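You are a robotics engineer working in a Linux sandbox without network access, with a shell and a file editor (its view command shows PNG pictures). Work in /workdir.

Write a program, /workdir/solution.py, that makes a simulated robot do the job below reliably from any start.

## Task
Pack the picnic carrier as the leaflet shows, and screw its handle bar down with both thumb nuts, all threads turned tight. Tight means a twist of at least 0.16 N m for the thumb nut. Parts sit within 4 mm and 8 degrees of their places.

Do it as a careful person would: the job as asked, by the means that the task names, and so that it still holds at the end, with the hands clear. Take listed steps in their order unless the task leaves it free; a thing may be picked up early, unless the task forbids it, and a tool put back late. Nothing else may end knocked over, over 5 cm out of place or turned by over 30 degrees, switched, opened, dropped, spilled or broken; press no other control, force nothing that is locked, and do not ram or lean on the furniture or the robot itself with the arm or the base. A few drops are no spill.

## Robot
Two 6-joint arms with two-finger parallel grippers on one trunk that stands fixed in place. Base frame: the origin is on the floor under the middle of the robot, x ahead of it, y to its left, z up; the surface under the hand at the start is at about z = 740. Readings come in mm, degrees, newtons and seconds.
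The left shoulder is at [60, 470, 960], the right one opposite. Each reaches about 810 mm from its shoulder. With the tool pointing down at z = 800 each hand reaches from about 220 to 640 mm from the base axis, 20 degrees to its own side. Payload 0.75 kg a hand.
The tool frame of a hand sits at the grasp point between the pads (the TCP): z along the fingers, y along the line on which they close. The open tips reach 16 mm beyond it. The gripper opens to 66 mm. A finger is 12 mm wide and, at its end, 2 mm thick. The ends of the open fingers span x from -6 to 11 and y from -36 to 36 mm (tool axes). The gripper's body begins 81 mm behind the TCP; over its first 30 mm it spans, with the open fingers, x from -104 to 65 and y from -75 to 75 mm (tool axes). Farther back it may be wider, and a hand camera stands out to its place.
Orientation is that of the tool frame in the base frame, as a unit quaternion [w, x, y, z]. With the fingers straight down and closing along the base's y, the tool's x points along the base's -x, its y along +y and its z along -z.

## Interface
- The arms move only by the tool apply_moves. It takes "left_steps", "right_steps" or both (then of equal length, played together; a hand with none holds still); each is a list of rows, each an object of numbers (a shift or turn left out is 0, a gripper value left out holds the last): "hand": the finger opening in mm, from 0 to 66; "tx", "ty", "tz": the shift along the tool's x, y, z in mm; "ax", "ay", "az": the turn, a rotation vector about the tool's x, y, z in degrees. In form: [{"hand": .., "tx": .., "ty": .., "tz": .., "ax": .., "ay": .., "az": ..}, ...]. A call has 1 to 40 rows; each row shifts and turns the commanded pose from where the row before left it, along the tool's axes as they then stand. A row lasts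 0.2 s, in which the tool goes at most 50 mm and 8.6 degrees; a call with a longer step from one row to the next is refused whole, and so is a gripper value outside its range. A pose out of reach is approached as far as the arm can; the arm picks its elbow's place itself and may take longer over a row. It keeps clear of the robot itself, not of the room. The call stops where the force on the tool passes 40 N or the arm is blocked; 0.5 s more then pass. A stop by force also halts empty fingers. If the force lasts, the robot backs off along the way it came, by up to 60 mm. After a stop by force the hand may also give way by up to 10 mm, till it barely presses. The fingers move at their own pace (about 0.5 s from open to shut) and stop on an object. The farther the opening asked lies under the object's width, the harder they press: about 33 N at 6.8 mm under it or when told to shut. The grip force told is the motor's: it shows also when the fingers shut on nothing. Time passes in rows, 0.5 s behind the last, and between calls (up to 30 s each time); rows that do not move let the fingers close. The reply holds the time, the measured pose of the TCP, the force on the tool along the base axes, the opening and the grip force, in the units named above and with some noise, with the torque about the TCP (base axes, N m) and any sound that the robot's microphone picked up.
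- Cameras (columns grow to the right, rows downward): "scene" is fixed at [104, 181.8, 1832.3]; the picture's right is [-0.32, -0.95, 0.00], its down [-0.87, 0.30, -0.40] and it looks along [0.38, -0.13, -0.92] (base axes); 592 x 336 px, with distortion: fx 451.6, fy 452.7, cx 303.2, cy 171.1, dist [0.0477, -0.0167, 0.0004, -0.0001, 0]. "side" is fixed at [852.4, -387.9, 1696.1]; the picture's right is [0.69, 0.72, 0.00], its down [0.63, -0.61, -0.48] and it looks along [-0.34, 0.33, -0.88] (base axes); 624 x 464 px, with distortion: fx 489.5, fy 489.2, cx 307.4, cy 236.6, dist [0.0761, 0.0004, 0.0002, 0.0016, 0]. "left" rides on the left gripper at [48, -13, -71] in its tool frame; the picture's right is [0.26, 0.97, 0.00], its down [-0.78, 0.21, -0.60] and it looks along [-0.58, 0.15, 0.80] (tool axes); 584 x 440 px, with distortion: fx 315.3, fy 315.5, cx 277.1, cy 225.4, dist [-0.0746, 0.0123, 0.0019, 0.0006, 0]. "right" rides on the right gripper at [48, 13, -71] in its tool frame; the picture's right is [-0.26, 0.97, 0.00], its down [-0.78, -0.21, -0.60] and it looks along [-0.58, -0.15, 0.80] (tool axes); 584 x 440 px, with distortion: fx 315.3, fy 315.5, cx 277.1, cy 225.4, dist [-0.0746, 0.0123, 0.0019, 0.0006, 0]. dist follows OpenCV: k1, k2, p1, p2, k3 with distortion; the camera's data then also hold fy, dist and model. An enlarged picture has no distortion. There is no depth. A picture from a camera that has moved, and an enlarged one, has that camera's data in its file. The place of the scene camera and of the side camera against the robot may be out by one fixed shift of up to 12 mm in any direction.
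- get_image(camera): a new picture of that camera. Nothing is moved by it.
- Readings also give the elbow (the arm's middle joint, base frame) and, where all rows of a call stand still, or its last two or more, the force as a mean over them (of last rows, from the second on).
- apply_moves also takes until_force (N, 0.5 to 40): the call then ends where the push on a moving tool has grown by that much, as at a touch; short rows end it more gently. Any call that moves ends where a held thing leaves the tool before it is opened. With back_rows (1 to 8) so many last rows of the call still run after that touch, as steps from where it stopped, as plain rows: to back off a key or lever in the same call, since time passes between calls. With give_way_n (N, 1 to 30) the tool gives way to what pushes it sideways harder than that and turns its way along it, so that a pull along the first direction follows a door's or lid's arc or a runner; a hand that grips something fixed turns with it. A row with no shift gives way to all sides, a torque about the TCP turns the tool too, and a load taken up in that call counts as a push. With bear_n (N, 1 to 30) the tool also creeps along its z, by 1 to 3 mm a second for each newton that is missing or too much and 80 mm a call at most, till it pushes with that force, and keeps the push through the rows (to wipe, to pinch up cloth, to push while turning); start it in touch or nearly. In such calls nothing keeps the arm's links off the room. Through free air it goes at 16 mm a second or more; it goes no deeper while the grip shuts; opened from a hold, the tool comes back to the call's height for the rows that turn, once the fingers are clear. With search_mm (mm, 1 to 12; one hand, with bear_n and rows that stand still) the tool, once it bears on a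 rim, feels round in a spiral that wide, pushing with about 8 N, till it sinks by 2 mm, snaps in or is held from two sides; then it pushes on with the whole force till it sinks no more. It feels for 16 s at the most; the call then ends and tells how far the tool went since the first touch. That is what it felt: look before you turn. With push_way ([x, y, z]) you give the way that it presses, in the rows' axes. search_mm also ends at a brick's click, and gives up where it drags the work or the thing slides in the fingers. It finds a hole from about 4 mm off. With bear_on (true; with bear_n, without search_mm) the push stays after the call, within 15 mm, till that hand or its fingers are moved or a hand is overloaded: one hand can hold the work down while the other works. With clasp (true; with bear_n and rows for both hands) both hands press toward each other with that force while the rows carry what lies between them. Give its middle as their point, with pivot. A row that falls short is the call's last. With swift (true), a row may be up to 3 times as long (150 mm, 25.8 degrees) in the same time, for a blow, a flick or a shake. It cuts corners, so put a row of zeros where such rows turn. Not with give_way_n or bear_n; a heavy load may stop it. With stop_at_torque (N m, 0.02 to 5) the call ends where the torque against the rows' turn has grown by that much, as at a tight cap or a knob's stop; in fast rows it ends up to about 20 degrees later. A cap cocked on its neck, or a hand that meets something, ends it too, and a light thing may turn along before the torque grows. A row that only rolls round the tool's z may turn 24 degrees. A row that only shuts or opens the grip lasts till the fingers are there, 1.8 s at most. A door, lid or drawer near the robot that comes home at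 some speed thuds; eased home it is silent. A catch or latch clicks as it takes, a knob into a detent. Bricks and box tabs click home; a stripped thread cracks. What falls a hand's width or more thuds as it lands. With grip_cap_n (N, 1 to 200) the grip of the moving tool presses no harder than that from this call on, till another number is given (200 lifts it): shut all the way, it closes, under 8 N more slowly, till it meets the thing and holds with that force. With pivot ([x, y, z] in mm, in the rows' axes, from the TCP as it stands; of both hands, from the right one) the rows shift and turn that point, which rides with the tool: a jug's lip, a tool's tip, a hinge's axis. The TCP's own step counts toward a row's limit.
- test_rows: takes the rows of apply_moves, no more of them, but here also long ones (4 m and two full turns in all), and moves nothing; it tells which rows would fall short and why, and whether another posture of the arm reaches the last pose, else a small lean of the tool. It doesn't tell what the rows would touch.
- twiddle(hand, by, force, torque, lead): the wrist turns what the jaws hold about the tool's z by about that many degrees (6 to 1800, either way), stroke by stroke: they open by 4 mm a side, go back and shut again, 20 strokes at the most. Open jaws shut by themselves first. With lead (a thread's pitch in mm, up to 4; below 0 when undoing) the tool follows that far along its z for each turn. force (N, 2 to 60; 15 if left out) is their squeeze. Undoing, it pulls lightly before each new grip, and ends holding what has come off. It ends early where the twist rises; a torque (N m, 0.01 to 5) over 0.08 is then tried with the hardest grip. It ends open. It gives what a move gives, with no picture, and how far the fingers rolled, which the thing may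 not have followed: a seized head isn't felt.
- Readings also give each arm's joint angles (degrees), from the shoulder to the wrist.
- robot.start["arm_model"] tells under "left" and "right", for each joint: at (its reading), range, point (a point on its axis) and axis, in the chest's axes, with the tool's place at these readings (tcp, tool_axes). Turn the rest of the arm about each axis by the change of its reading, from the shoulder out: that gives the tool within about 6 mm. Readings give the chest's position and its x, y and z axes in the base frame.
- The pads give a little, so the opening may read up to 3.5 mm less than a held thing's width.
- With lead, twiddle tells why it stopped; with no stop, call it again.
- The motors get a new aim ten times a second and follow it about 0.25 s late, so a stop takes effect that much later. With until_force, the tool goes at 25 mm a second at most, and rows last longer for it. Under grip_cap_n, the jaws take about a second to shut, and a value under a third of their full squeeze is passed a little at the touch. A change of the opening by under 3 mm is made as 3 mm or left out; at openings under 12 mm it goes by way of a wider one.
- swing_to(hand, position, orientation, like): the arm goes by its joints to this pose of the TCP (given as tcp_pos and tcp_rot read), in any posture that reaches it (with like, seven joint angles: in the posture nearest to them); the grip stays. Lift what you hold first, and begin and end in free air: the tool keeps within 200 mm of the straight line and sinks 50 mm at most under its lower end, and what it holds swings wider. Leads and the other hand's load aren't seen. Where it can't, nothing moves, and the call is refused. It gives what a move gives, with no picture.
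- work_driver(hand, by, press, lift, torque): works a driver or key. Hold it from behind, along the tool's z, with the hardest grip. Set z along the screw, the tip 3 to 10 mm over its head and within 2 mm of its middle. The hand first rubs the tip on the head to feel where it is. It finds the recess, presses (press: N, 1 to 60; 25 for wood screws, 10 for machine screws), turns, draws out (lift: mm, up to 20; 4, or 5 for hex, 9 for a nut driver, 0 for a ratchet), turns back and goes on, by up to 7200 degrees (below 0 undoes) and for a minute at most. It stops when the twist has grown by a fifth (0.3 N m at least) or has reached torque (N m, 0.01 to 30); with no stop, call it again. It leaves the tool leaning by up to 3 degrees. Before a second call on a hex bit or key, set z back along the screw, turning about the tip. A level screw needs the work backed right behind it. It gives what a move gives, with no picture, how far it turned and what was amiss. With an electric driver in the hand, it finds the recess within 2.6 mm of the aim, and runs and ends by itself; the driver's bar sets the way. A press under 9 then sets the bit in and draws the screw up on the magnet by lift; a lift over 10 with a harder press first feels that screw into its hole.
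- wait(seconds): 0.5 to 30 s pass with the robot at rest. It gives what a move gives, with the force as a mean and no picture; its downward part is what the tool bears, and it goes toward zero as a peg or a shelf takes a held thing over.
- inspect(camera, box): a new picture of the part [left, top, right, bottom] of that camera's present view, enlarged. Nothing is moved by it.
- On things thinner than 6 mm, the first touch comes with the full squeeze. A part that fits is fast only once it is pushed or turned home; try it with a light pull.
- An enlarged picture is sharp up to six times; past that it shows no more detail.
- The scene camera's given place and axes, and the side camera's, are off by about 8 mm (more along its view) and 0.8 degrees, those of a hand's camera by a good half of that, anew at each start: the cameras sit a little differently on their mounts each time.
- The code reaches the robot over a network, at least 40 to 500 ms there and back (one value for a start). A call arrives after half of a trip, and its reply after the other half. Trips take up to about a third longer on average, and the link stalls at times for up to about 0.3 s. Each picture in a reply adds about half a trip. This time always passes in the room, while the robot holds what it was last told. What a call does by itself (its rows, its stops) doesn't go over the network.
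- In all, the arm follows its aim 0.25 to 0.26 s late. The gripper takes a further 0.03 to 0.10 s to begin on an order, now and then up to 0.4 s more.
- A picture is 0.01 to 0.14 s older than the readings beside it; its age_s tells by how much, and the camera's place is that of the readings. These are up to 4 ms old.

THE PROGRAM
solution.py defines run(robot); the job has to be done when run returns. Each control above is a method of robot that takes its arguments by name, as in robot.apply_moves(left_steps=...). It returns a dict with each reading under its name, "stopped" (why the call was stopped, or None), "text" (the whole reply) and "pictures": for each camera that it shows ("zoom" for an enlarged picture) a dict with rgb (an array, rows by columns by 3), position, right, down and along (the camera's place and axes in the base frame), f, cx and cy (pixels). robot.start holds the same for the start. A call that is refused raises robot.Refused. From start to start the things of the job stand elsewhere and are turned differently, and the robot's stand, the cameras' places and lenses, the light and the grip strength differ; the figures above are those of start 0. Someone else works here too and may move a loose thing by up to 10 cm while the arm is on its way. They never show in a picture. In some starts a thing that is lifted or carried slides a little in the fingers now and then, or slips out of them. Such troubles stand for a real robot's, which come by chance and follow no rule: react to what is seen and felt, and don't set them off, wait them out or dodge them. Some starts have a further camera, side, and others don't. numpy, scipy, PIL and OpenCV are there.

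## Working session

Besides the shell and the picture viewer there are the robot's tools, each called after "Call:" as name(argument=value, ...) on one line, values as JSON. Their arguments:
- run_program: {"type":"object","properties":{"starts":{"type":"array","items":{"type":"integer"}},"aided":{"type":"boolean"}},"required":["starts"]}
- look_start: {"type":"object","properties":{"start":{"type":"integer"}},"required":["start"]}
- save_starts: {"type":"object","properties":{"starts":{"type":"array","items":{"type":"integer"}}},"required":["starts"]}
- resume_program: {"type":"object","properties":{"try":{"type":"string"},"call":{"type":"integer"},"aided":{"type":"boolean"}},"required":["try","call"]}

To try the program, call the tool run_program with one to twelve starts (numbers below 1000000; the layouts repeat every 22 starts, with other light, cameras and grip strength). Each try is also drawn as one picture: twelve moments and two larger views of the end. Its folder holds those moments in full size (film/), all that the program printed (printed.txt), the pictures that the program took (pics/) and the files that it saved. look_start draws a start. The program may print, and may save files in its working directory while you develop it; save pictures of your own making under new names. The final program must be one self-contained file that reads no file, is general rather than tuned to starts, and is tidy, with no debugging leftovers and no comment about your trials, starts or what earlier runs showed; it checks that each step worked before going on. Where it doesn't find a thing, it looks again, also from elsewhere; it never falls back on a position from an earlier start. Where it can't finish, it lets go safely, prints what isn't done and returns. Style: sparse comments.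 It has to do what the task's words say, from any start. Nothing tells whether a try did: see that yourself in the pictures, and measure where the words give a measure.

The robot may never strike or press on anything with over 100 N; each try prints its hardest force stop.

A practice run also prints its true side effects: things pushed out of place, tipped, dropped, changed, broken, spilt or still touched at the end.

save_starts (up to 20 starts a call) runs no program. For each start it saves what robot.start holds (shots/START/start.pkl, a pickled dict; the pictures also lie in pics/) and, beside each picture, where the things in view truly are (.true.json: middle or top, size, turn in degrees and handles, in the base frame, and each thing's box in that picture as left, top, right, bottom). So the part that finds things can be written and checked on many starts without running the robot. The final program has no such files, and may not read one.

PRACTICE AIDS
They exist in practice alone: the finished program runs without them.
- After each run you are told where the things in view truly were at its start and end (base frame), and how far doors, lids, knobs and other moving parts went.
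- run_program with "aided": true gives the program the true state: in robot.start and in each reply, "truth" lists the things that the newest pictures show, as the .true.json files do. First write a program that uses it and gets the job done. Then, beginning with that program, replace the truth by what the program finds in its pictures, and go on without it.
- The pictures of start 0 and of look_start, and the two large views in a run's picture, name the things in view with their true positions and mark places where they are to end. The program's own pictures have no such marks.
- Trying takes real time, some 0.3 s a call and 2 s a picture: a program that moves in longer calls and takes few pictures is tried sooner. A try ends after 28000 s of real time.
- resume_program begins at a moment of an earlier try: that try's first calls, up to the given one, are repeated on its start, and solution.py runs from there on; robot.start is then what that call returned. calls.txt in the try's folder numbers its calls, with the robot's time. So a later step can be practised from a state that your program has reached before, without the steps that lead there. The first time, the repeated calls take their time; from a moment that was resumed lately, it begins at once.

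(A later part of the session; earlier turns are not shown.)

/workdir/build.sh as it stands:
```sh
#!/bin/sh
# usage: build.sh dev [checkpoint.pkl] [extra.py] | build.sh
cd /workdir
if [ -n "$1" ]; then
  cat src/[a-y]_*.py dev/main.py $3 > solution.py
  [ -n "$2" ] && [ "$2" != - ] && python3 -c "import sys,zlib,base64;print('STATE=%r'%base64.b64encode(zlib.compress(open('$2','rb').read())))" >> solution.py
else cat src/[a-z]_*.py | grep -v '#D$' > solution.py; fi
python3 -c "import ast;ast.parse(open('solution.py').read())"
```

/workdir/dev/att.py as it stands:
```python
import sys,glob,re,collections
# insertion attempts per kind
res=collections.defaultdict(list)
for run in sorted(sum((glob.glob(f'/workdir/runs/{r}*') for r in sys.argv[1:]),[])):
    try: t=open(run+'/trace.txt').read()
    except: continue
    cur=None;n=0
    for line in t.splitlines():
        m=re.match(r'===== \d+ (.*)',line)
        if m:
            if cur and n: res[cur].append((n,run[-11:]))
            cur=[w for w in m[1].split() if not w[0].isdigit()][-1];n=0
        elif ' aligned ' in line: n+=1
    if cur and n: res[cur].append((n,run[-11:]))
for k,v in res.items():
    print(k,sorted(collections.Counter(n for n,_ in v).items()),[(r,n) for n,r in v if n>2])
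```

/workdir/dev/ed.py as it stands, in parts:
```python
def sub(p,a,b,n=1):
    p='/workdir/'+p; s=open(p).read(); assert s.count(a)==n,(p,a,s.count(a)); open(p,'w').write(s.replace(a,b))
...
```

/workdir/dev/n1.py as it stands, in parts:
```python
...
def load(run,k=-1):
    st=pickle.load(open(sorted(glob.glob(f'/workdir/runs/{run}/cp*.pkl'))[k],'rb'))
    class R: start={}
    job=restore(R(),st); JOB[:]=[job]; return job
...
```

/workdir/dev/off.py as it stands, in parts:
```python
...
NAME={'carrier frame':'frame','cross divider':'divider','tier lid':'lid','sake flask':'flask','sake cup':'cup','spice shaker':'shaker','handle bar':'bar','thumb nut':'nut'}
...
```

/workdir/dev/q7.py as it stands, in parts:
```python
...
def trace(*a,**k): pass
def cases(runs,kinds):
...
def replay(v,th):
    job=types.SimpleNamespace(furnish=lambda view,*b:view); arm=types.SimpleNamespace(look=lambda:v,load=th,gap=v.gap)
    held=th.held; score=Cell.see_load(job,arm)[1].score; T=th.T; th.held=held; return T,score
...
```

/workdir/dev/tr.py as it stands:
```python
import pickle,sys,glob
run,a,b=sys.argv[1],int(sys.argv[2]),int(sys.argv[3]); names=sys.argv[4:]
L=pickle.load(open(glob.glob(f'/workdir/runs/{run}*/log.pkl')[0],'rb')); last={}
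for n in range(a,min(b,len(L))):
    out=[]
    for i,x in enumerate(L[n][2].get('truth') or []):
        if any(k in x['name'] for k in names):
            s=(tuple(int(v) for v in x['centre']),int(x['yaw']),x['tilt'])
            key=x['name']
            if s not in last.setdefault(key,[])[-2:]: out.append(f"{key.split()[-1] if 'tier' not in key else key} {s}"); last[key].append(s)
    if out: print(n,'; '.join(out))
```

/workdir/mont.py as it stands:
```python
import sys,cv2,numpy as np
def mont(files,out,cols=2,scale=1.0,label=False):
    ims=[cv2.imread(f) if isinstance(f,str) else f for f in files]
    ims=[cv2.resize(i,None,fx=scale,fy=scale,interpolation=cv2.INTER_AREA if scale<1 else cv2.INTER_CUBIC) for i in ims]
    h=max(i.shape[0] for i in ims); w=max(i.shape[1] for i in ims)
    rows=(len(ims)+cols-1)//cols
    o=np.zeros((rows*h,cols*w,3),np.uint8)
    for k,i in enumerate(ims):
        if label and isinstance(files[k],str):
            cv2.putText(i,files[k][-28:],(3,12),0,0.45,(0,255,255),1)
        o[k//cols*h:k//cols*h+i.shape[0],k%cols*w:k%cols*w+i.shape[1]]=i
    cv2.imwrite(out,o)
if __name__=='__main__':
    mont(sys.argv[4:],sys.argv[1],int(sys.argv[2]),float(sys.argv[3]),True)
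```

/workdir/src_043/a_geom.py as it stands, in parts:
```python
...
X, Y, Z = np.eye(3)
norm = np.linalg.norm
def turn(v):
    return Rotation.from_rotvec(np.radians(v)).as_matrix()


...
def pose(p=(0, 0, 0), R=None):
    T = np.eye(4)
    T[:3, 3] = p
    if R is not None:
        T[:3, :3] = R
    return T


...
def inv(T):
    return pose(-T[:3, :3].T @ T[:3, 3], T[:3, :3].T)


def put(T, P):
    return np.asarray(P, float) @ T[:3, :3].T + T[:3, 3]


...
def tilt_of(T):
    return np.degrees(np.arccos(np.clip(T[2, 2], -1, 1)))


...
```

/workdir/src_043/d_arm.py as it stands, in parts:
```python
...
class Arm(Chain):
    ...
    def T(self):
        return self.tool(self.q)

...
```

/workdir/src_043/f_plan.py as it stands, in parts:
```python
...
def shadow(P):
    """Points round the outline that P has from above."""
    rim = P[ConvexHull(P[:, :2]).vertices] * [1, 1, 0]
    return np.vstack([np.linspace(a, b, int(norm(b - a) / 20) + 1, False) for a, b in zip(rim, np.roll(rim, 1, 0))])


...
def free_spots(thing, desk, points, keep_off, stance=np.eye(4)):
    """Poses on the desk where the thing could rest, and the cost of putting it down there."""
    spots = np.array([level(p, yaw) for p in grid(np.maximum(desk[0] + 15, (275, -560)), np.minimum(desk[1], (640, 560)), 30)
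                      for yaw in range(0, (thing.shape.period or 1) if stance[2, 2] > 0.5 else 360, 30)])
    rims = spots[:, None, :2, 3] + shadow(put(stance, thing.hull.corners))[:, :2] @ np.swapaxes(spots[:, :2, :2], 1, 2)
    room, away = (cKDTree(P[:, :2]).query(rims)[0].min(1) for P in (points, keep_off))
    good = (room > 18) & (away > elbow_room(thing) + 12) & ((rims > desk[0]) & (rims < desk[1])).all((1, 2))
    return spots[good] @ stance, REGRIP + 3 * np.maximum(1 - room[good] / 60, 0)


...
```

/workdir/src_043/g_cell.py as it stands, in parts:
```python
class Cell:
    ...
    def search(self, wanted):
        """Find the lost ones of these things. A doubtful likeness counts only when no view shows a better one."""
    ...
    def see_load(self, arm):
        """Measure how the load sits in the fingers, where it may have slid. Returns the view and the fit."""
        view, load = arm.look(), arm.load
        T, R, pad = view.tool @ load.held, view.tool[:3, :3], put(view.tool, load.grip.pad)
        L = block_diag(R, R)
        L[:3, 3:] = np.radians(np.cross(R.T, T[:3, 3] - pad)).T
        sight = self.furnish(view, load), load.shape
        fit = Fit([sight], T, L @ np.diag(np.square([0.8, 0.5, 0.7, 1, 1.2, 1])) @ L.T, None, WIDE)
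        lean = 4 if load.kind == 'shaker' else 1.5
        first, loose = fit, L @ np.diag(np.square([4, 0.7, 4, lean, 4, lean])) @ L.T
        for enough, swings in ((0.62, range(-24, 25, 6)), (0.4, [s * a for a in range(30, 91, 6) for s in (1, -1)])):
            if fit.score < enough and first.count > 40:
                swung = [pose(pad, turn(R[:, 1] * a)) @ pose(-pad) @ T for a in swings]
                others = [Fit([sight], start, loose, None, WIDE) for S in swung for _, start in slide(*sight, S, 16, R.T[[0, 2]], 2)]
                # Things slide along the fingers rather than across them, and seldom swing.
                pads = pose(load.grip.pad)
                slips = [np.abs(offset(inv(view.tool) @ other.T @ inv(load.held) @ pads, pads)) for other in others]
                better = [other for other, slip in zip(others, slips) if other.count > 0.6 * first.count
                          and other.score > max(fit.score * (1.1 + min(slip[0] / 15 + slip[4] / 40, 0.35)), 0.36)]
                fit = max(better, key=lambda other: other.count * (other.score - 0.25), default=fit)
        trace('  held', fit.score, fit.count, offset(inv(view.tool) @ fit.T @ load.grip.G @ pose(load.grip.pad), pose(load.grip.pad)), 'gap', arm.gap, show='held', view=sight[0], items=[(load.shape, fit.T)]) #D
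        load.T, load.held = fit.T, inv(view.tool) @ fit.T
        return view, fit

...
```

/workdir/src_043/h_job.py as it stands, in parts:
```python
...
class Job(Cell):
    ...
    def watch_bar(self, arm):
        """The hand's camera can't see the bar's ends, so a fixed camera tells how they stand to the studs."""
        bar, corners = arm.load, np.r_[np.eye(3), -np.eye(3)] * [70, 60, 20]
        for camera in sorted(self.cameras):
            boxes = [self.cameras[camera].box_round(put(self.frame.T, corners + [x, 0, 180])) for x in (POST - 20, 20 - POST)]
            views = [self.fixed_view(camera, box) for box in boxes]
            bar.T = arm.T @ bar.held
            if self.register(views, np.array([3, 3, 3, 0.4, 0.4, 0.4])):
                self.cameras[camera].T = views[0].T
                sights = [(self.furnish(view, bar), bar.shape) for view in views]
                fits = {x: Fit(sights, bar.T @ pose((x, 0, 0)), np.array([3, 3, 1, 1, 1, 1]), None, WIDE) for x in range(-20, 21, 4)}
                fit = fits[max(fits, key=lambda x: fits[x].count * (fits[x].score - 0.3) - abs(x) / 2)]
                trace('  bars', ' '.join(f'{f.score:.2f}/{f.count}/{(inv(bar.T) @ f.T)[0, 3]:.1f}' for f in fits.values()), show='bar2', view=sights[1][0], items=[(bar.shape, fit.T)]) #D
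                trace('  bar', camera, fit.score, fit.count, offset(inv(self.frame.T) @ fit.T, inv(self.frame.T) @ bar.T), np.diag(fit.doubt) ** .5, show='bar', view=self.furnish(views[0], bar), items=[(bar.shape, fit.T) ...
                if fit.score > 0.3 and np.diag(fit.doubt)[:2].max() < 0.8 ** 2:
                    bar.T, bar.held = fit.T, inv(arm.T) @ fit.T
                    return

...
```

```bash
cd /workdir && sed -i "s/not w\[0\].isdigit()\]/not w[0].isdigit() and w!='real']/" dev/att.py; python3 dev/att.py 039 04 | cut -c1-600 | head -20
```

```text
tier [(1, 119), (2, 8), (3, 3), (4, 1), (6, 1), (7, 5), (8, 3)] [('039_start31', 7), ('040_start26', 8), ('040_start36', 7), ('041_start41', 7), ('041_start44', 7), ('041_start46', 8), ('041_start47', 8), ('041_start47', 3), ('042_start46', 6), ('042_start53', 4), ('043_start57', 3), ('043_start63', 3), ('043_start72', 7)]
divider [(1, 45), (2, 1)] []
lid [(1, 41), (2, 2), (3, 1), (24, 1)] [('041_start46', 24), ('043_start76', 3)]
shaker [(1, 43), (2, 1)] []
flask [(1, 80), (2, 8)] []
cup [(1, 79), (2, 3), (3, 1), (7, 1), (8, 1)] [('039_start30', 7), ('041_start39', 8), ('043_start57', 3)]
bar [(1, 36), (2, 2), (4, 1), (5, 2), (7, 1)] [('041_start47', 4), ('043_start57', 7), ('043_start57', 5), ('043_start72', 5)]
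nut [(1, 70), (2, 6), (3, 1), (4, 3)] [('040_start33', 4), ('040_start36', 4), ('043_start73', 3), ('043_start73', 4)]
```

```bash
cd /workdir && awk '$1>=654 && $1<=790' runs/043_start57/trace.txt | cut -c1-220 | grep  'bars\|bar s\|RESULT\|bottom\|AGAIN' | uniq ; python3 dev/tr.py 043_start57 650 760 bar frame | awk 'NR<12 || NR%4==0'; python3 mont.py /tmp/m.jpg 3 1.0 runs/043_start57/o0660*near.jpg runs/043_start57/o0669*held.jpg runs/043_start57/o0671*bar.jpg runs/043_start57/o0671*bar2.jpg  runs/043_start72/o0724*held.jpg runs/043_start72/o0731*held.jpg
```

```text
671   bars 0.28/364/-21.7 0.29/361/-16.3 0.30/361/-13.5 0.32/356/-7.3 0.30/356/-6.0 0.31/358/-0.6 0.37/368/4.3 0.38/380/8.2 0.37/371/10.9 0.39/382/15.5 0.44/371/20.5
671   bar scene 0.44 371 [-20.52  -0.32  -0.14  -0.6   -0.1    0.11] [0.33 0.34 0.96 0.85 0.82 0.22]
679   bottom [-4.41 -1.27  2.22  0.68  7.38  0.99]
684   bars 0.28/414/-21.1 0.30/407/-15.9 0.31/405/-11.5 0.33/404/-7.2 0.33/405/-4.0 0.36/405/-0.4 0.39/404/4.7 0.42/405/8.3 0.39/408/11.5 0.42/403/15.4 0.46/392/19.8
684   bar scene 0.46 392 [-19.75  -0.39   0.09   0.78   0.05   0.22] [0.29 0.29 0.95 0.7  0.66 0.22]
694   bottom [-2.39 -1.3  17.42 -0.42  0.53  0.49]
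699   bars 0.23/478/-21.2 0.31/468/-16.6 0.35/466/-13.5 0.40/444/-8.0 0.42/451/-5.3 0.46/439/0.3 0.49/444/6.4 0.58/447/10.4 0.58/447/10.6 0.49/458/15.7 0.47/461/19.6
699   bar scene 0.58 447 [-10.41  -0.32   0.09   0.55   0.     0.22] [0.33 0.22 0.94 0.55 0.52 0.17]
705   bottom [ 1.54  0.76 11.53 -1.66 -4.64  0.5 ]
710   bars 0.25/492/-19.8 0.27/481/-14.1 0.27/482/-11.5 0.27/484/-8.6 0.29/472/-3.2 0.36/481/1.3 0.37/481/1.4 0.28/485/7.4 0.29/498/10.5 0.30/522/16.6 0.29/531/19.2
710   bar scene 0.37 481 [-1.4   0.83 -0.12 -0.05 -0.38  0.53] [0.33 0.24 0.94 0.78 0.79 0.2 ]
716   bottom [-0.6   0.76 17.92  0.44  0.38 -2.18]
721   bars 0.29/494/-19.1 0.29/495/-16.4 0.31/483/-12.0 0.32/495/-7.2 0.39/493/-1.7 0.39/495/-1.6 0.32/501/1.8 0.30/515/6.7 0.28/535/11.7 0.28/547/14.0 0.26/576/19.1
721   bar scene 0.39 495 [ 1.59  0.75 -0.06 -0.02 -0.26  0.46] [0.37 0.24 0.98 0.83 0.81 0.21]
728   bottom [ 0.67 -1.24 -1.02 -1.27  0.12  0.01]
733 RESULT bar 0.33 0.65 [ 1.85 -0.3   0.15  0.08 -0.03 -0.07]
758 RESULT nut 0.43 0.53 [  0.12  -0.35   6.79  -0.12   0.12 -75.79]
650 frame ((397, 24, 836), -134, 0); bar ((522, -117, 765), 30, 0)
657 bar ((531, -112, 765), 30, 0)
658 bar ((569, -92, 765), 30, 0)
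664 bar ((568, -91, 765), 30, 0)
666 bar ((430, 63, 968), 46, 1)
667 bar ((430, 63, 967), 46, 1)
668 bar ((433, 59, 958), 45, 1)
672 bar ((419, 45, 959), 46, 1)
673 bar ((418, 45, 960), 46, 1)
674 bar ((419, 45, 962), 46, 1)
676 bar ((419, 46, 962), 46, 0)
677 bar ((416, 48, 950), 47, 4)
685 bar ((405, 31, 958), 46, 1)
689 bar ((404, 32, 961), 45, 1)
693 bar ((405, 34, 957), 46, 2)
701 bar ((398, 26, 961), 46, 2)
706 bar ((399, 24, 960), 47, 5)
712 bar ((396, 23, 959), 45, 0)
717 bar ((396, 24, 960), 44, 1)
722 bar ((394, 26, 962), 45, 1)
727 bar ((396, 25, 938), 46, 0)
```

View /tmp/m.jpg

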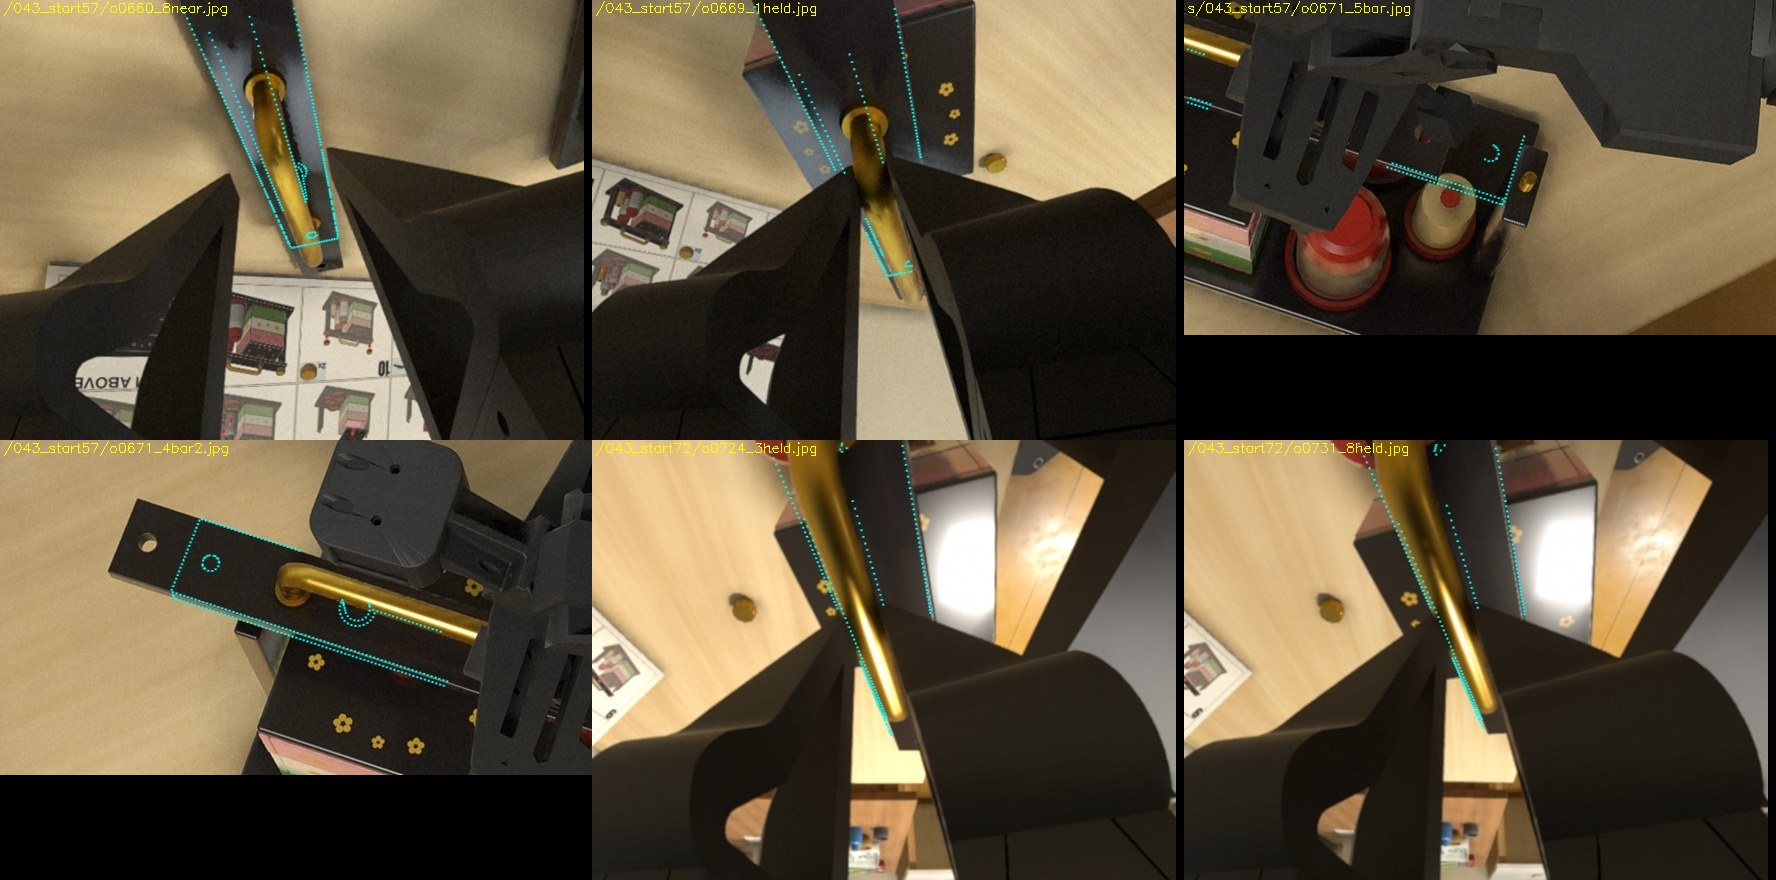

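```bash
cd /workdir && cat > dev/cen.py <<'EOF'
import sys,glob,re,numpy as np
rows=[]
for run in sorted(sum((glob.glob(f'/workdir/runs/{r}*') for r in sys.argv[1:]),[])):
    try: t=open(run+'/trace.txt').read().splitlines()
    except: continue
    v=lambda l:np.array(re.findall(r'\[(.*?)\]',l)[-1].split(),float)
    b=c=None
    for l in t:
        if ' bottom ' in l: b,nb=v(l),int(l.split()[0]); c=None
        elif ' centred ' in l: c,nc=v(l),int(l.split()[0])
        elif 'RESULT' in l and not ('tier' in l or 'lid' in l): c=None
        elif 'EXAMINED' in l and c is not None:
            rows.append((run[-11:],nb,nc-nb,b,c,v(l))); c=None
B,C,E=(np.array([r[k] for r in rows]) for k in (3,4,5)); n=np.array([r[2] for r in rows])
for k in sorted(set(n)):
    m=n==k; print(k,m.sum(),'xy',*[np.linalg.norm(X[m,:2],axis=1).mean().round(2) for X in (B,C,E)],'z',*[X[m,2].mean().round(2) for X in (B,C,E)], 'zmax',C[m,2].max())
for r in rows:
    if r[4][2]>3.5 or r[5][2]+50*np.radians(abs(r[5][3:5]).max())>2.7: print(r[0],r[1],r[2],r[3][:3],r[4][:3],r[5][:5])
EOF
python3 dev/cen.py 041 042 043 | cut -c1-170; cat src/c_vision.py | sed -n '55,144p'
```

```text
1 36 xy 1.0 0.38 0.61 z 0.32 0.66 -0.1 zmax 2.62
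2 23 xy 1.03 0.56 0.74 z 0.59 1.24 -0.05 zmax 4.17
3 14 xy 1.37 0.58 0.73 z 0.8 1.28 -0.06 zmax 3.39
4 18 xy 1.12 1.06 1.01 z 0.72 1.89 0.38 zmax 4.73
042_start52 235 2 [-1.18 -1.21  2.14] [-0.43 -0.36  4.17] [-0.64  0.08 -0.01  0.18  0.15]
042_start54 277 4 [-0.86  0.67  0.13] [3.48 0.83 2.81] [ 2.54  0.08  1.89 -0.01 -1.83]
043_start70 163 4 [0.42 0.79 1.24] [-0.72  0.95  4.73] [-3.21  0.65  2.1   0.21  2.54]

    def across(self, T, P, D):
        uv = self.pixels(put(T, P))
        along = unit(self.pixels(put(T, P + 0.05 * D)) - uv)
        return uv, np.c_[-along[:, 1], along[:, 0]]

    def slopes(self, uv, n, reach):
        """The colour's rate of change on lines across the edges, every half pixel."""
        s, along = np.arange(-reach, reach + 0.01, 0.5), np.c_[n[:, 1], -n[:, 0]]
        line = sum(self.colours((uv + k * along)[:, None] + s[:, None] * n[:, None]) for k in (-1.5, 0, 1.5)) / 3
        return s, 2 * norm(gaussian_filter1d(line, 1.4, axis=1, order=1), axis=2)

    def nearest_edges(self, uv, n, reach, contrast):
        s, g = self.slopes(uv, n, reach + 2)
        mid = g[:, 1:-1]
        merit = np.where((mid > g[:, 2:]) & (mid >= g[:, :-2]), mid / (mid + 10), 0) * np.exp(-1.28 * (s[1:-1] / reach) ** 2)
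        i, k = np.arange(len(g)), merit.argmax(1)
        a, b, c = g[i, k], g[i, k + 1], g[i, k + 2]
        return s[k + 1] + 0.25 * (a - c) / np.minimum(a - 2 * b + c, -1e-6), np.where(merit[i, k] > 0, b * b / (b * b + contrast ** 2), 0)

    def rates(self, T, P, uv, n):
        """How the edges move across themselves as T is nudged."""
        W = put(T, P)
        moves = list(np.eye(3)) + [np.cross(axis, W - T[:3, 3]) * np.pi / 180 for axis in np.eye(3)]
        return np.array([((self.pixels(W + 1e-3 * d) - uv) * n).sum(1) * 1e3 for d in moves]).T


def photograph(robot, camera, box=None):
    if box is None:
        return View(robot.get_image(camera=camera)['pictures'][camera])
    return View(robot.inspect(camera=camera, box=[int(b) for b in box])['pictures']['zoom'])


WIDE = (16, 12, 8, 6, 4, 3, 2, 2, 2)


class Fit:
    """A pose found by laying a shape's edges on those of one or more pictures."""

    def __init__(self, sights, T, doubt, prior=None, reaches=(8, 6, 4, 3, 2, 2)):
        prior, contrast = T if prior is None else prior, sights[0][1].contrast
        trust = np.diag(1 / np.square(doubt)) if np.ndim(doubt) == 1 else np.linalg.inv(doubt)
        self.T, self.score, self.count, self.information, self.doubt = T, 0.0, 0, np.zeros((6, 6)), np.linalg.inv(trust)
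        for k, reach in enumerate(reaches):
            if k % 3 == 0:
                edges = [(view, *view.outline(shape, T)[:2]) for view, shape in sights]
                edges = [e for e in edges if len(e[1])]
            if sum(len(e[1]) for e in edges) < 10:
                return
            found = []
            for view, P, D in edges:
                uv, n = view.across(T, P, D)
                found.append(np.c_[view.rates(T, P, uv, n), np.transpose(view.nearest_edges(uv, n, reach, contrast))])
            found = np.vstack(found)
            J, miss, strength, x = found[:, :6], found[:, 6], found[:, 7], np.zeros(6)
            for _ in range(4):
                w = 0.2 * strength / (1 + ((miss - J @ x) / (reach / 4)) ** 2) ** 2
                self.information = J.T @ (J * w[:, None])
                x = np.linalg.solve(self.information + trust, J.T @ (w * miss) - trust @ offset(T, prior))
            T = nudged(T, x)
        self.T, self.count = T, len(miss)
        self.score = float(np.mean(strength * np.exp(-((miss - J @ x) ** 2))))
        self.doubt = np.linalg.inv(self.information + trust)


def slide(view, shape, T, radius, axes, count=1):
    """The best shifts of T within the radius (mm) in the plane of two axes."""
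    P, D, _ = view.outline(shape, T, 6)
    if len(P) < 10:
        return []
    uv, n = view.across(T, P, D)
    rate = view.rates(T, P, uv, n)[:, :3] @ np.transpose(axes)
    step = max(1.5 / np.percentile(norm(rate, axis=1), 90), radius / 40)
    s = np.arange(-(radius // step), radius // step + 1) * step
    grid = np.stack(np.meshgrid(s, s), -1)
    moved = rate @ grid.reshape(-1, 2).T
    where, g = view.slopes(uv, n, np.ceil(np.abs(moved).max()) + 1)
    g = gaussian_filter1d(g / (g + 10), 2, axis=1)
    merit = np.take_along_axis(g, np.round(2 * (moved - where[0])).astype(int), 1).mean(0).reshape(grid.shape[:2])
    merit *= 1 - 0.1 * (norm(grid, axis=2) / radius) ** 2
    peaks = np.argwhere(merit == maximum_filter(merit, 5))
    peaks = sorted(peaks, key=lambda p: -merit[p[0], p[1]])[:count]
    return [(merit[i, j], shifted(T, grid[i, j] @ axes)) for i, j in peaks]


def locate(view, shape, T, radius, doubt, yaws=(0,), axes=(X, Y), tries=2):
    """The best fit near T."""
    starts = [s for yaw in yaws for s in slide(view, shape, nudged(T, np.r_[0, 0, 0, Z * yaw]), radius, np.array(axes), tries)]
    starts = [s[1] for s in sorted(starts, key=lambda s: -s[0])[:tries]] or [T]
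    return max((Fit([(view, shape)], start, doubt) for start in starts), key=lambda fit: fit.score)
```

```bash
cd /workdir && cat dev/q9.py; cat dev/n1.py | head -30; cat dev/ed.py; cat dev/main.py | head -90
```

```text
exec(open('/workdir/dev/q7.py').read().split("if __name__")[0])
E=[]
for run,k,v,th,T,tr in cases(sys.argv[2:],sys.argv[1].split(',')):
    if not tr: continue
    U,sc=replay(v,th); d=offset(U,T); e=[abs(tilt_of(W)-tr['tilt']) for W in (T,U)]; E.append(e)
    if e[1]>e[0]+1.5 or norm(d[:3])>1.2: print(run,k,th.name,'true tilt',tr['tilt'],'score',round(sc,2),'tilt err old/new',np.round(e,1),'moved',d[:3].round(1),'centre err',[(put(W,Z*th.height/2)-tr["centre"]).round(1) for W in (T,U)],flush=True)
print(len(E),np.mean(E,0),np.median(E,0))
exec(open('/workdir/dev/off.py').read())
def load(run,k=-1):
    st=pickle.load(open(sorted(glob.glob(f'/workdir/runs/{run}/cp*.pkl'))[k],'rb'))
    class R: start={}
    job=restore(R(),st); JOB[:]=[job]; return job
def trace(*a,**k): print('   ',*[f'{x:.2f}' if isinstance(x,(float,np.floating)) else x for x in a])
if __name__=='__main__':
    job=load('039_start26'); cup=[p for p in job.parts if p.name=='cup' and p.seat is None][0]; print(cup.T[:3,3], job.frame.T[:2,3], yaw_of(job.frame.T))
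    for nm,pts in (('now',job.points(cup)),('none',TRUNK),('leaflet',np.vstack([TRUNK,job.leaflet.crown])),('carrier',np.vstack([TRUNK,put(job.frame.T,carrier_before('cup'))])),('station',np.vstack([TRUNK,put(level((360,-40,740),150),carrier_before('cup'))]))):
        print(nm,Reach(job.arms,'cup',cup.T,pts).taking_costs())
    j0=load('039_start26',0); c0=[p for p in j0.parts if p.name=='cup' and p.T[0,3]>550][0]; print(c0.T[:3,3]); print(Reach(j0.arms,'cup',c0.T,j0.points(c0)).taking_costs())
    print(Reach(j0.arms,'cup',c0.T,np.vstack([j0.points(c0,j0.frame),put(level((360,-40,740),150),carrier_before('cup'))])).taking_costs())
def sub(p,a,b,n=1):
    p='/workdir/'+p; s=open(p).read(); assert s.count(a)==n,(p,a,s.count(a)); open(p,'w').write(s.replace(a,b))
def cut(p,a,z,b):
    """replace from the start of a up to (not including) z"""
    p='/workdir/'+p; s=open(p).read(); assert s.count(a)==1,(p,a,s.count(a)); i=s.index(a); j=s.index(z,i+1) if z else len(s); open(p,'w').write(s[:i]+b+s[j:])


import pickle, time, traceback, base64, zlib
np.set_printoptions(precision=2, suppress=True, linewidth=200)
RESUMED = False
OUT = functools.lru_cache(None)(lambda: open('trace.txt', 'w'))
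LOG, NSHOT, T0 = [], [0], time.time()
class Rec:
    def __init__(s, robot): s.r = robot; s.start = robot.start; s.Refused = robot.Refused; LOG.append(('start', {}, {k: v for k, v in robot.start.items() if k != 'pictures'}))
    def __getattr__(s, name):
        def f(**k):
            r = getattr(s.r, name)(**k)
            LOG.append((name, k, {**r, 'pictures': {c: {**p, 'rgb': p['rgb'].shape} for c, p in r.get('pictures', {}).items()}})); return r
        return f
def overlay(view, items, k=1):
    im = cv2.resize(view.rgb[..., ::-1].clip(0, 255).astype(np.uint8), None, fx=k, fy=k, interpolation=cv2.INTER_CUBIC)
    for n, (shape, T) in enumerate(items):
        for u in view.pixels(put(T, view.outline(shape, T)[0])):
            cv2.circle(im, tuple(((u + .5) * k * 16 - 8).astype(int)), 8, [(255, 255, 0), (255, 0, 255), (0, 255, 0)][n % 3], -1, cv2.LINE_AA, 4)
    return im
def trace(*a, show=None, view=None, items=(), quiet=False):
    n = len(LOG) - 1 + BASE_CALL
    print(n, *[f'{x:.2f}' if isinstance(x, (float, np.floating)) else x for x in a], file=OUT(), flush=True)
    if show: keep(n, show, view, items); NSHOT[0] += 1; cv2.imwrite(f'o{n:04d}_{NSHOT[0] % 10}{show}.jpg', overlay(view, items), [1, 88])
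SHOTS, JOB = [], []
def name_of(shape):
    if isinstance(shape, Group): return [(name_of(s), T) for s, T in shape.members]
    return next((k for k, v in SHAPES.items() if v is shape), None) or ('hand' if shape.solids is HAND else 'forearm' if shape.solids[0] is FOREARM else float(2 * (shape.solids[0].corners[:, 1].min() + 0.1)))
def keep(n, show, view, items):
    d = {k: v for k, v in view.__dict__.items() if k not in ('rgb', 'bodies')}
    d['jpg'] = cv2.imencode('.jpg', view.rgb.clip(0, 255).astype(np.uint8), [1, 96, cv2.IMWRITE_JPEG_SAMPLING_FACTOR, cv2.IMWRITE_JPEG_SAMPLING_FACTOR_444])[1]
    SHOTS.append(dict(n=n, show=show, view=d, bodies=[(name_of(s), T, m) for s, T, m in view.bodies], items=[(name_of(s), T) for s, T in items],
                      things=[(t.name, t.T, t.seat, t.held, t.lost) for t in JOB[0].things()]))
def state_of(job):
    return dict(arms=[{k: v for k, v in a.__dict__.items() if k not in ('robot', 'both', 'load')} for a in job.arms],
        things=[{k: v for k, v in t.__dict__.items() if k in ('T', 'seat', 'lost', 'not_at', 'tight', 'shaken')} for t in [job.frame, job.leaflet] + job.parts],
        cams={k: v.T for k, v in job.cameras.items()}, desk=job.desk, x=job.calibration.x, places=job.calibration.places,
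        mounts=[job.calibration.mounts[a] for a in job.arms], sights=[(job.arms.index(s[0]), *s[1:]) for s in job.calibration.sights],
        pics={k: {**p, 'rgb': p['rgb'].shape} for k, p in job.robot.start['pictures'].items()}, call=len(LOG) - 1 + BASE_CALL,
        start={k: job.robot.start[k] for k in ('arm_model', 'chest position')})
def checkpoint(job, tag):
    print('=====', len(LOG) - 1 + BASE_CALL, tag, f'real {time.time() - T0:.0f}', file=OUT(), flush=True)
    pickle.dump(state_of(job), open(f'cp{len(LOG) - 1 + BASE_CALL:04d}.pkl', 'wb'))
def restore(robot, st):
    last = dict(robot.start)
    robot.start = {**last, **st['start'], 'pictures': {k: {**p, 'rgb': np.zeros(p['rgb'], np.uint8)} for k, p in st['pics'].items()}}
    for a in st['arms']:
        s = a['side']
        for k, v in ((s + '_tcp_rot', [1, 0, 0, 0]), (s + '_tcp_pos', [0, 0, 0]), (s + '_finger_gap', 0), (s + '_wrist_torque', [0, 0, 0]), (s + '_joint angles', [])): robot.start.setdefault(k, v)
    job = Job(robot)
    for a, d in zip(job.arms, st['arms']): a.__dict__.update(d)
    for t, d in zip([job.frame, job.leaflet] + job.parts, st['things']): t.__dict__.update(d)
    for k, T in st['cams'].items(): job.cameras[k].T = T
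    job.desk = st.get('desk', DESK)
    c = job.calibration; c.x, c.places, c.mounts = st['x'], st['places'], dict(zip(job.arms, st['mounts']))
    c.sights = [(job.arms[s[0]], *s[1:]) for s in st['sights']]
    return job
BASE_CALL = 0
def resume(self):
    if len(self.calibration.places) < 2 and not self.packed():
        self.place_frame()
    self.finish()
def run(robot):
    global RESUMED, BASE_CALL
    robot = Rec(robot)
    try:
        if 'STATE' in globals():
            st = pickle.loads(zlib.decompress(base64.b64decode(STATE))); job = restore(robot, st); RESUMED = True; BASE_CALL = st['call']
        else: job = Job(robot)
        JOB.append(job); (resume if RESUMED else Job.work)(job); print('FINISHED', f'real {time.time() - T0:.0f}')
    except Exception as e: traceback.print_exc(file=OUT()); OUT().flush(); print(repr(e)); job.withdraw()
    finally:
        import resource; print('RSS', resource.getrusage(0).ru_maxrss // 1024, 'calls', len(LOG), 'time', next(r['time'] for _, _, r in LOG[::-1] if 'time' in r))
        pickle.dump(LOG, open('log.pkl', 'wb')); pickle.dump(SHOTS, open('shots.pkl', 'wb'))
        print('END', job.undone())
```

```bash
cd /workdir && cat dev/q7.py | cut -c1-260; cat > /tmp/e1.py <<'EOF'
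exec(open('/workdir/dev/ed.py').read())
# free spots: nothing may stand within the outline either
sub('src/f_plan.py',"""    rims = spots[:, None, :2, 3] + shadow(put(stance, thing.hull.corners))[:, :2] @ np.swapaxes(spots[:, :2, :2], 1, 2)
""","""    rim = shadow(put(stance, thing.hull.corners))[:, :2]
    rims = spots[:, None, :2, 3] + np.vstack([rim, rim / 2]) @ np.swapaxes(spots[:, :2, :2], 1, 2)
""")
# the bar rolls about its handle
sub('src/g_cell.py',"""        lean = 4 if load.kind == 'shaker' else 1.5
""","""        # Things swing about the line between the pads; the bar also rolls about its round handle.
        axes, lean = [R[:, 1]] + [T[:3, 0]] * (load.kind == 'bar'), 4 if load.kind in ('shaker', 'bar') else 1.5
""")
sub('src/g_cell.py',"turn(R[:, 1] * a)) @ pose(-pad) @ T for a in swings]","turn(axis * a)) @ pose(-pad) @ T for axis in axes for a in swings]")
sub('src/h_job.py',"for x in range(-20, 21, 4)}","for x in range(-56, 57, 4)}")
EOF
python3 /tmp/e1.py
```

```text
# replay see_load on recorded views
exec(open('/workdir/dev/off.py').read())
import types
def trace(*a,**k): pass
def cases(runs,kinds):
    for run in sorted(sum((glob.glob(f'/workdir/runs/{r}*') for r in runs),[])):
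        if not os.path.exists(run+'/shots.pkl'): continue
        L=pickle.load(open(run+'/log.pkl','rb'))
        for s in shots_of(run[-11:].strip('/')):
            if s['show']=='held' and s['items'][0][0] in kinds:
                v=s['get'](); kind,T=s['items'][0]
                t=min((t for t in s['things'] if t[0].split()[-1]==kind and t[3] is not None),key=lambda t:norm(put(v.tool,t[3][:3,3])-T[:3,3])+norm(t[1][:3,3]-T[:3,3]))
                tr=[x for k in (s['n']-1,s['n']) for x in L[k][2].get('truth') or [] if NAME.get(x['name'],x['name'])==t[0]]
                th=Thing(t[0]); th.held=t[3]
                tr=min(tr,key=lambda x:norm(put(T,Z*th.height/2)-x['centre']),default=None)
                th.grip=types.SimpleNamespace(pad=np.array([3,0,13. if kind=='shaker' and v.gap<12 else 10]),G=inv(t[3]))
                yield run[-11:],s['n'],v,th,T,tr
def replay(v,th):
    job=types.SimpleNamespace(furnish=lambda view,*b:view); arm=types.SimpleNamespace(look=lambda:v,load=th,gap=v.gap)
    held=th.held; score=Cell.see_load(job,arm)[1].score; T=th.T; th.held=held; return T,score
if __name__=='__main__':
    old=View.outline
    def thin(self,shape,T,spacing=4.0):
        P,D,rim=old(self,shape,T,spacing)
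        k=np.unique(self.pixels(put(T,P))//(0.6*spacing),axis=0,return_index=True)[1]
        return P[k],D[k],rim[k]
    n=0; E=[]
    for run,k,v,th,T,tr in cases(sys.argv[2:],sys.argv[1].split(',')):
        if not tr: continue
        res=[]
        for f in (old,thin):
            View.outline=f; U,sc=replay(v,th); res.append((sc,norm(put(U,Z*th.height/2)-tr['centre']),abs(tilt_of(U)-tr['tilt']),U))
        E.append([r[:3] for r in res]); d=offset(res[0][3],res[1][3])
        if max(res[0][1],res[1][1])>5 or max(res[0][2],res[1][2])>3 or norm(d[:3])>1.5: print(run,k,th.name,'true tilt',tr['tilt'],np.array(E[-1]).round(2).tolist(),flush=True)
    print(len(E),np.mean(E,0),np.median(E,0))
```

```bash
cd /workdir && ./build.sh dev && cat > dev/q10.py <<'EOF'
exec(open('/workdir/dev/q7.py').read().split("if __name__")[0])
E=[];last=None
for run,k,v,th,T,tr in cases(sys.argv[1:],['bar']):
    if not tr: continue
    G=inv(th.held)
    if last and last[0]==run and k-last[1]<=16: th.held=last[2]
    U,sc=replay(v,th); last=(run,k,inv(v.tool)@U); e=[abs(tilt_of(W)-tr['tilt']) for W in (T,U)]; E.append(e)
    if max(e)>2.5 or abs(U[2,3]-T[2,3])>1.2: print(run,k,'true tilt',tr['tilt'],'score',round(sc,2),'tilt old/new',np.round([tilt_of(T),tilt_of(U)],1),'z err',[(put(W,Z*th.height/2)-tr["centre"]).round(1)[2] for W in (T,U)],flush=True)
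print(len(E),np.mean(E,0),np.median(E,0))
EOF
timeout 550 python3 dev/q10.py 043 2>&1 | sed 's/np.float64//g' | tail -40
```

```text
043_start57 679 true tilt 7 score 0.59 tilt old/new [7.3 6.3] z err [(-6.6), (-9.6)]
043_start57 705 true tilt 5 score 0.56 tilt old/new [5.  4.2] z err [(1.6), (3.7)]
043_start57 708 true tilt 1 score 0.58 tilt old/new [0.6 0.7] z err [(0.8), (-2.0)]
043_start67 517 true tilt 1 score 0.56 tilt old/new [0.3 1.9] z err [(-1.7), (-0.0)]
043_start69 500 true tilt 2 score 0.72 tilt old/new [1.5 3.6] z err [(-2.3), (0.1)]
043_start69 502 true tilt 1 score 0.66 tilt old/new [0.5 3.2] z err [(-1.8), (0.5)]
043_start69 510 true tilt 0 score 0.57 tilt old/new [0.4 2.6] z err [(-2.1), (-0.2)]
043_start70 812 true tilt 1 score 0.54 tilt old/new [0.9 0.4] z err [(0.7), (-1.3)]
043_start70 814 true tilt 1 score 0.57 tilt old/new [0.1 1.4] z err [(0.6), (-1.4)]
043_start70 821 true tilt 0 score 0.52 tilt old/new [4.3 1.7] z err [(-2.2), (-1.8)]
043_start72 721 true tilt 9 score 0.59 tilt old/new [1.7 4.6] z err [(4.9), (1.1)]
043_start72 724 true tilt 8 score 0.55 tilt old/new [0.4 4.1] z err [(5.2), (1.3)]
043_start72 731 true tilt 4 score 0.5 tilt old/new [1.2 4. ] z err [(4.9), (0.6)]
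043_start72 734 true tilt 4 score 0.57 tilt old/new [0.2 4.2] z err [(5.6), (1.3)]
043_start72 743 true tilt 8 score 0.57 tilt old/new [0.5 6.8] z err [(10.0), (0.3)]
043_start72 746 true tilt 8 score 0.52 tilt old/new [0.5 6.9] z err [(9.6), (0.2)]
043_start72 758 true tilt 10 score 0.43 tilt old/new [1.9 7.5] z err [(14.5), (1.0)]
043_start72 761 true tilt 10 score 0.46 tilt old/new [0.8 8.6] z err [(14.5), (1.1)]
043_start72 772 true tilt 14 score 0.67 tilt old/new [1.5 9.6] z err [(0.9), (3.1)]
043_start72 775 true tilt 14 score 0.76 tilt old/new [ 6.3 13. ] z err [(6.5), (0.5)]
043_start72 779 true tilt 47 score 0.41 tilt old/new [0.5 6.3] z err [(3.0), (-4.3)]
043_start72 818 true tilt 94 score 0.36 tilt old/new [0.8 9.6] z err [(8.7), (-4.3)]
043_start72 822 true tilt 93 score 0.35 tilt old/new [0.3 9.3] z err [(9.0), (-3.9)]
043_start72 890 true tilt 98 score 0.43 tilt old/new [ 0.5 13.1] z err [(10.7), (18.0)]
043_start72 894 true tilt 98 score 0.47 tilt old/new [0.2 6.6] z err [(9.7), (-10.1)]
043_start72 1000 true tilt 98 score 0.42 tilt old/new [0.4 6.7] z err [(9.9), (-3.0)]
043_start72 1004 true tilt 97 score 0.36 tilt old/new [0.2 6.5] z err [(9.9), (-2.9)]
76 [9.63 8.28] [0.62 0.68]
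```

```bash
cd /workdir && cat dev/drop3.py | cut -c1-220; cat dev/off.py | cut -c1-200 | head -30; cat > dev/slips.py <<'EOF'
import sys,glob,re,pickle,collections,numpy as np
exec(re.search(r'NAME ?=.*',open('/workdir/dev/off.py').read())[0])
res=collections.defaultdict(list)
for run in sorted(sum((glob.glob(f'/workdir/runs/{r}*') for r in sys.argv[1:]),[])):
    try: t=open(run+'/trace.txt').read(); L=pickle.load(open(run+'/log.pkl','rb'))
    except: continue
    if not t.lstrip().split()[0].isdigit() or int(t.split()[0])>40: continue
    for m in re.finditer(r'(\d+) AGAIN the (.*) slipped',t):
        n,name=int(m[1]),m[2]; got=None
        for k in range(n+2,min(n+22,len(L))):
            xs=[x for x in L[k][2].get('truth') or [] if NAME.get(x['name'],x['name'])==name]
            if xs: got=max(x['tilt'] for x in xs)
        res[name.split()[-1]].append(f"{run[-11:-8]}_{run.split('start')[1]}:{got if got is None else int(got)}"+('d' if 'DROP' in t[max(0,m.start()-600):m.start()] else ''))
for k,v in res.items(): print(k,' '.join(v))
EOF
timeout 500 python3 dev/slips.py 03 04
```

```text
RNG = []
DROPS = collections.Counter()
_go = Cell.go
def go(self, arm, q, gap=None, speed=200.0, margin=18.0):
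    if not RNG: RNG.append(np.random.default_rng(int(abs(self.robot.start['left_tcp_pos'][0]) * 10) + SEED))
    load = arm.load
    if load and load is not self.frame and DROPS[load] < 1 and norm((arm.tool(q) - arm.T)[:2, 3]) > 60 and RNG[0].random() < PDROP.get(load.kind, PDROP[None]):
        path = timed(arm, route(arm, q, self.points(load), arm.gap, margin), speed)
        k = int(RNG[0].integers(3, min(len(path), 38))); DROPS[load] += 1
        send, arm.load = arm.send, None
        def cut(rows, gap=None, **o):
            rows[max(len(rows) - 3, 0)]['hand'] = float(min(arm.gap + 10, 66)); return send(rows, None, **o)
        arm.send = cut
        try: arm.follow(path[:k + 1], learn=False)
        finally: del arm.send
        load.T = arm.T @ load.held; load.lose()
        trace('DROP', load.name, k, len(path), load.T[:3, 3])
        r = self.robot.get_image(camera='scene')
        trace('  TRUTH', [(t['name'], t['centre'], t['tilt']) for t in r.get('truth', []) if t['tilt'] > 1 or norm(np.array(t['centre'][:2]) - load.T[:2, 3]) < 130 and load.kind in t['name']])
        raise Again(f'the {load.name} was dropped')
    return _go(self, arm, q, gap, speed, margin)
Cell.go = go
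SEED, PDROP = 0, {None: 0.35, 'bar': 0.8, 'lid': 0.5, 'divider': 0.5}
import sys,glob,pickle,os,json
os.environ['OMP_NUM_THREADS']='1'
sys.path[:0]=['/workdir']
exec(compile(''.join(open(f).read() for f in sorted(glob.glob('/workdir/src/[a-y]_*.py')))+open('/workdir/dev/main.py').read(),'/workdir/solution.py','exec'))
from mont import mont
NAME={'carrier frame':'frame','cross divider':'divider','tier lid':'lid','sake flask':'flask','sake cup':'cup','spice shaker':'shaker','handle bar':'bar','thumb nut':'nut'}
def truth_pose(t): return level([*t['centre'][:2],TABLE],t['yaw'])
def shape_of(k):
    if isinstance(k,list): return Group([(shape_of(s),T) for s,T in k])
    if isinstance(k,float): return finger_shape(round(k,1))
    return SHAPES[k] if k in SHAPES else Shape(HAND) if k=='hand' else Shape([FOREARM])
def shots_of(run):
    out=pickle.load(open(glob.glob(f'/workdir/runs/{run}*/shots.pkl')[0],'rb'))
    for s in out:
        v=View.__new__(View); v.__dict__.update(s['view']); v.bodies=[(shape_of(k),T,m) for k,T,m in s['bodies']]
        s['get']=lambda v=v:(lambda w:(setattr(w,'rgb',cv2.imdecode(w.jpg,1).astype(np.float32)),w)[1])(copy.copy(v))
    return out
def plots(cells,cols,xl,yl,size=(300,230),out='/tmp/m.png'):
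    ims=[]
    for title,series in cells:
        im=np.full((size[1],size[0],3),255,np.uint8)
        f=lambda x,y:(int((x-xl[0])/(xl[1]-xl[0])*size[0]),int((yl[1]-y)/(yl[1]-yl[0])*size[1]))
        for g in np.arange(-4,4.1,.5): cv2.line(im,f(xl[0],g),f(xl[1],g),(0,0,0) if g==0 else (215,215,215)); cv2.line(im,f(g,yl[0]),f(g,yl[1]),(0,0,0) if g==0 else (215,215,215))
        for xs,ys,col in series:
            for x,y in zip(xs,ys): cv2.circle(im,f(x,y),1,col,-1)
        cv2.putText(im,title,(3,14),0,.45,(0,0,0)); cv2.rectangle(im,(0,0),(size[0]-1,size[1]-1),(0,0,0)); ims.append(im)
    cv2.imwrite(out,np.vstack([np.hstack(ims[i:i+cols]) for i in range(0,len(ims),cols)]))
frame /03_2:0 037_18:0 037_18:0 037_24:0 039_32:0 041_44:0 043_73:0
tier /03_2:0 032_17:0 037_18:0 037_22:9 040_27:0 040_33:0 043_69:0
lid 031_11:0 032_18:6 042_56:0
flask 031_14:0 032_13:0 032_13:90 038_31:1 040_26:0 040_27:90 043_66:0 043_72:0 043_72:0
cup 031_14:0 043_72:0
shaker 037_23:90 042_54:90
nut 037_23:180 040_33:52 041_50:0 042_55:0 042_56:0 043_66:0 043_70:0 043_70:0
bar 042_58:0 042_59:0 043_72:111 043_72:111
```

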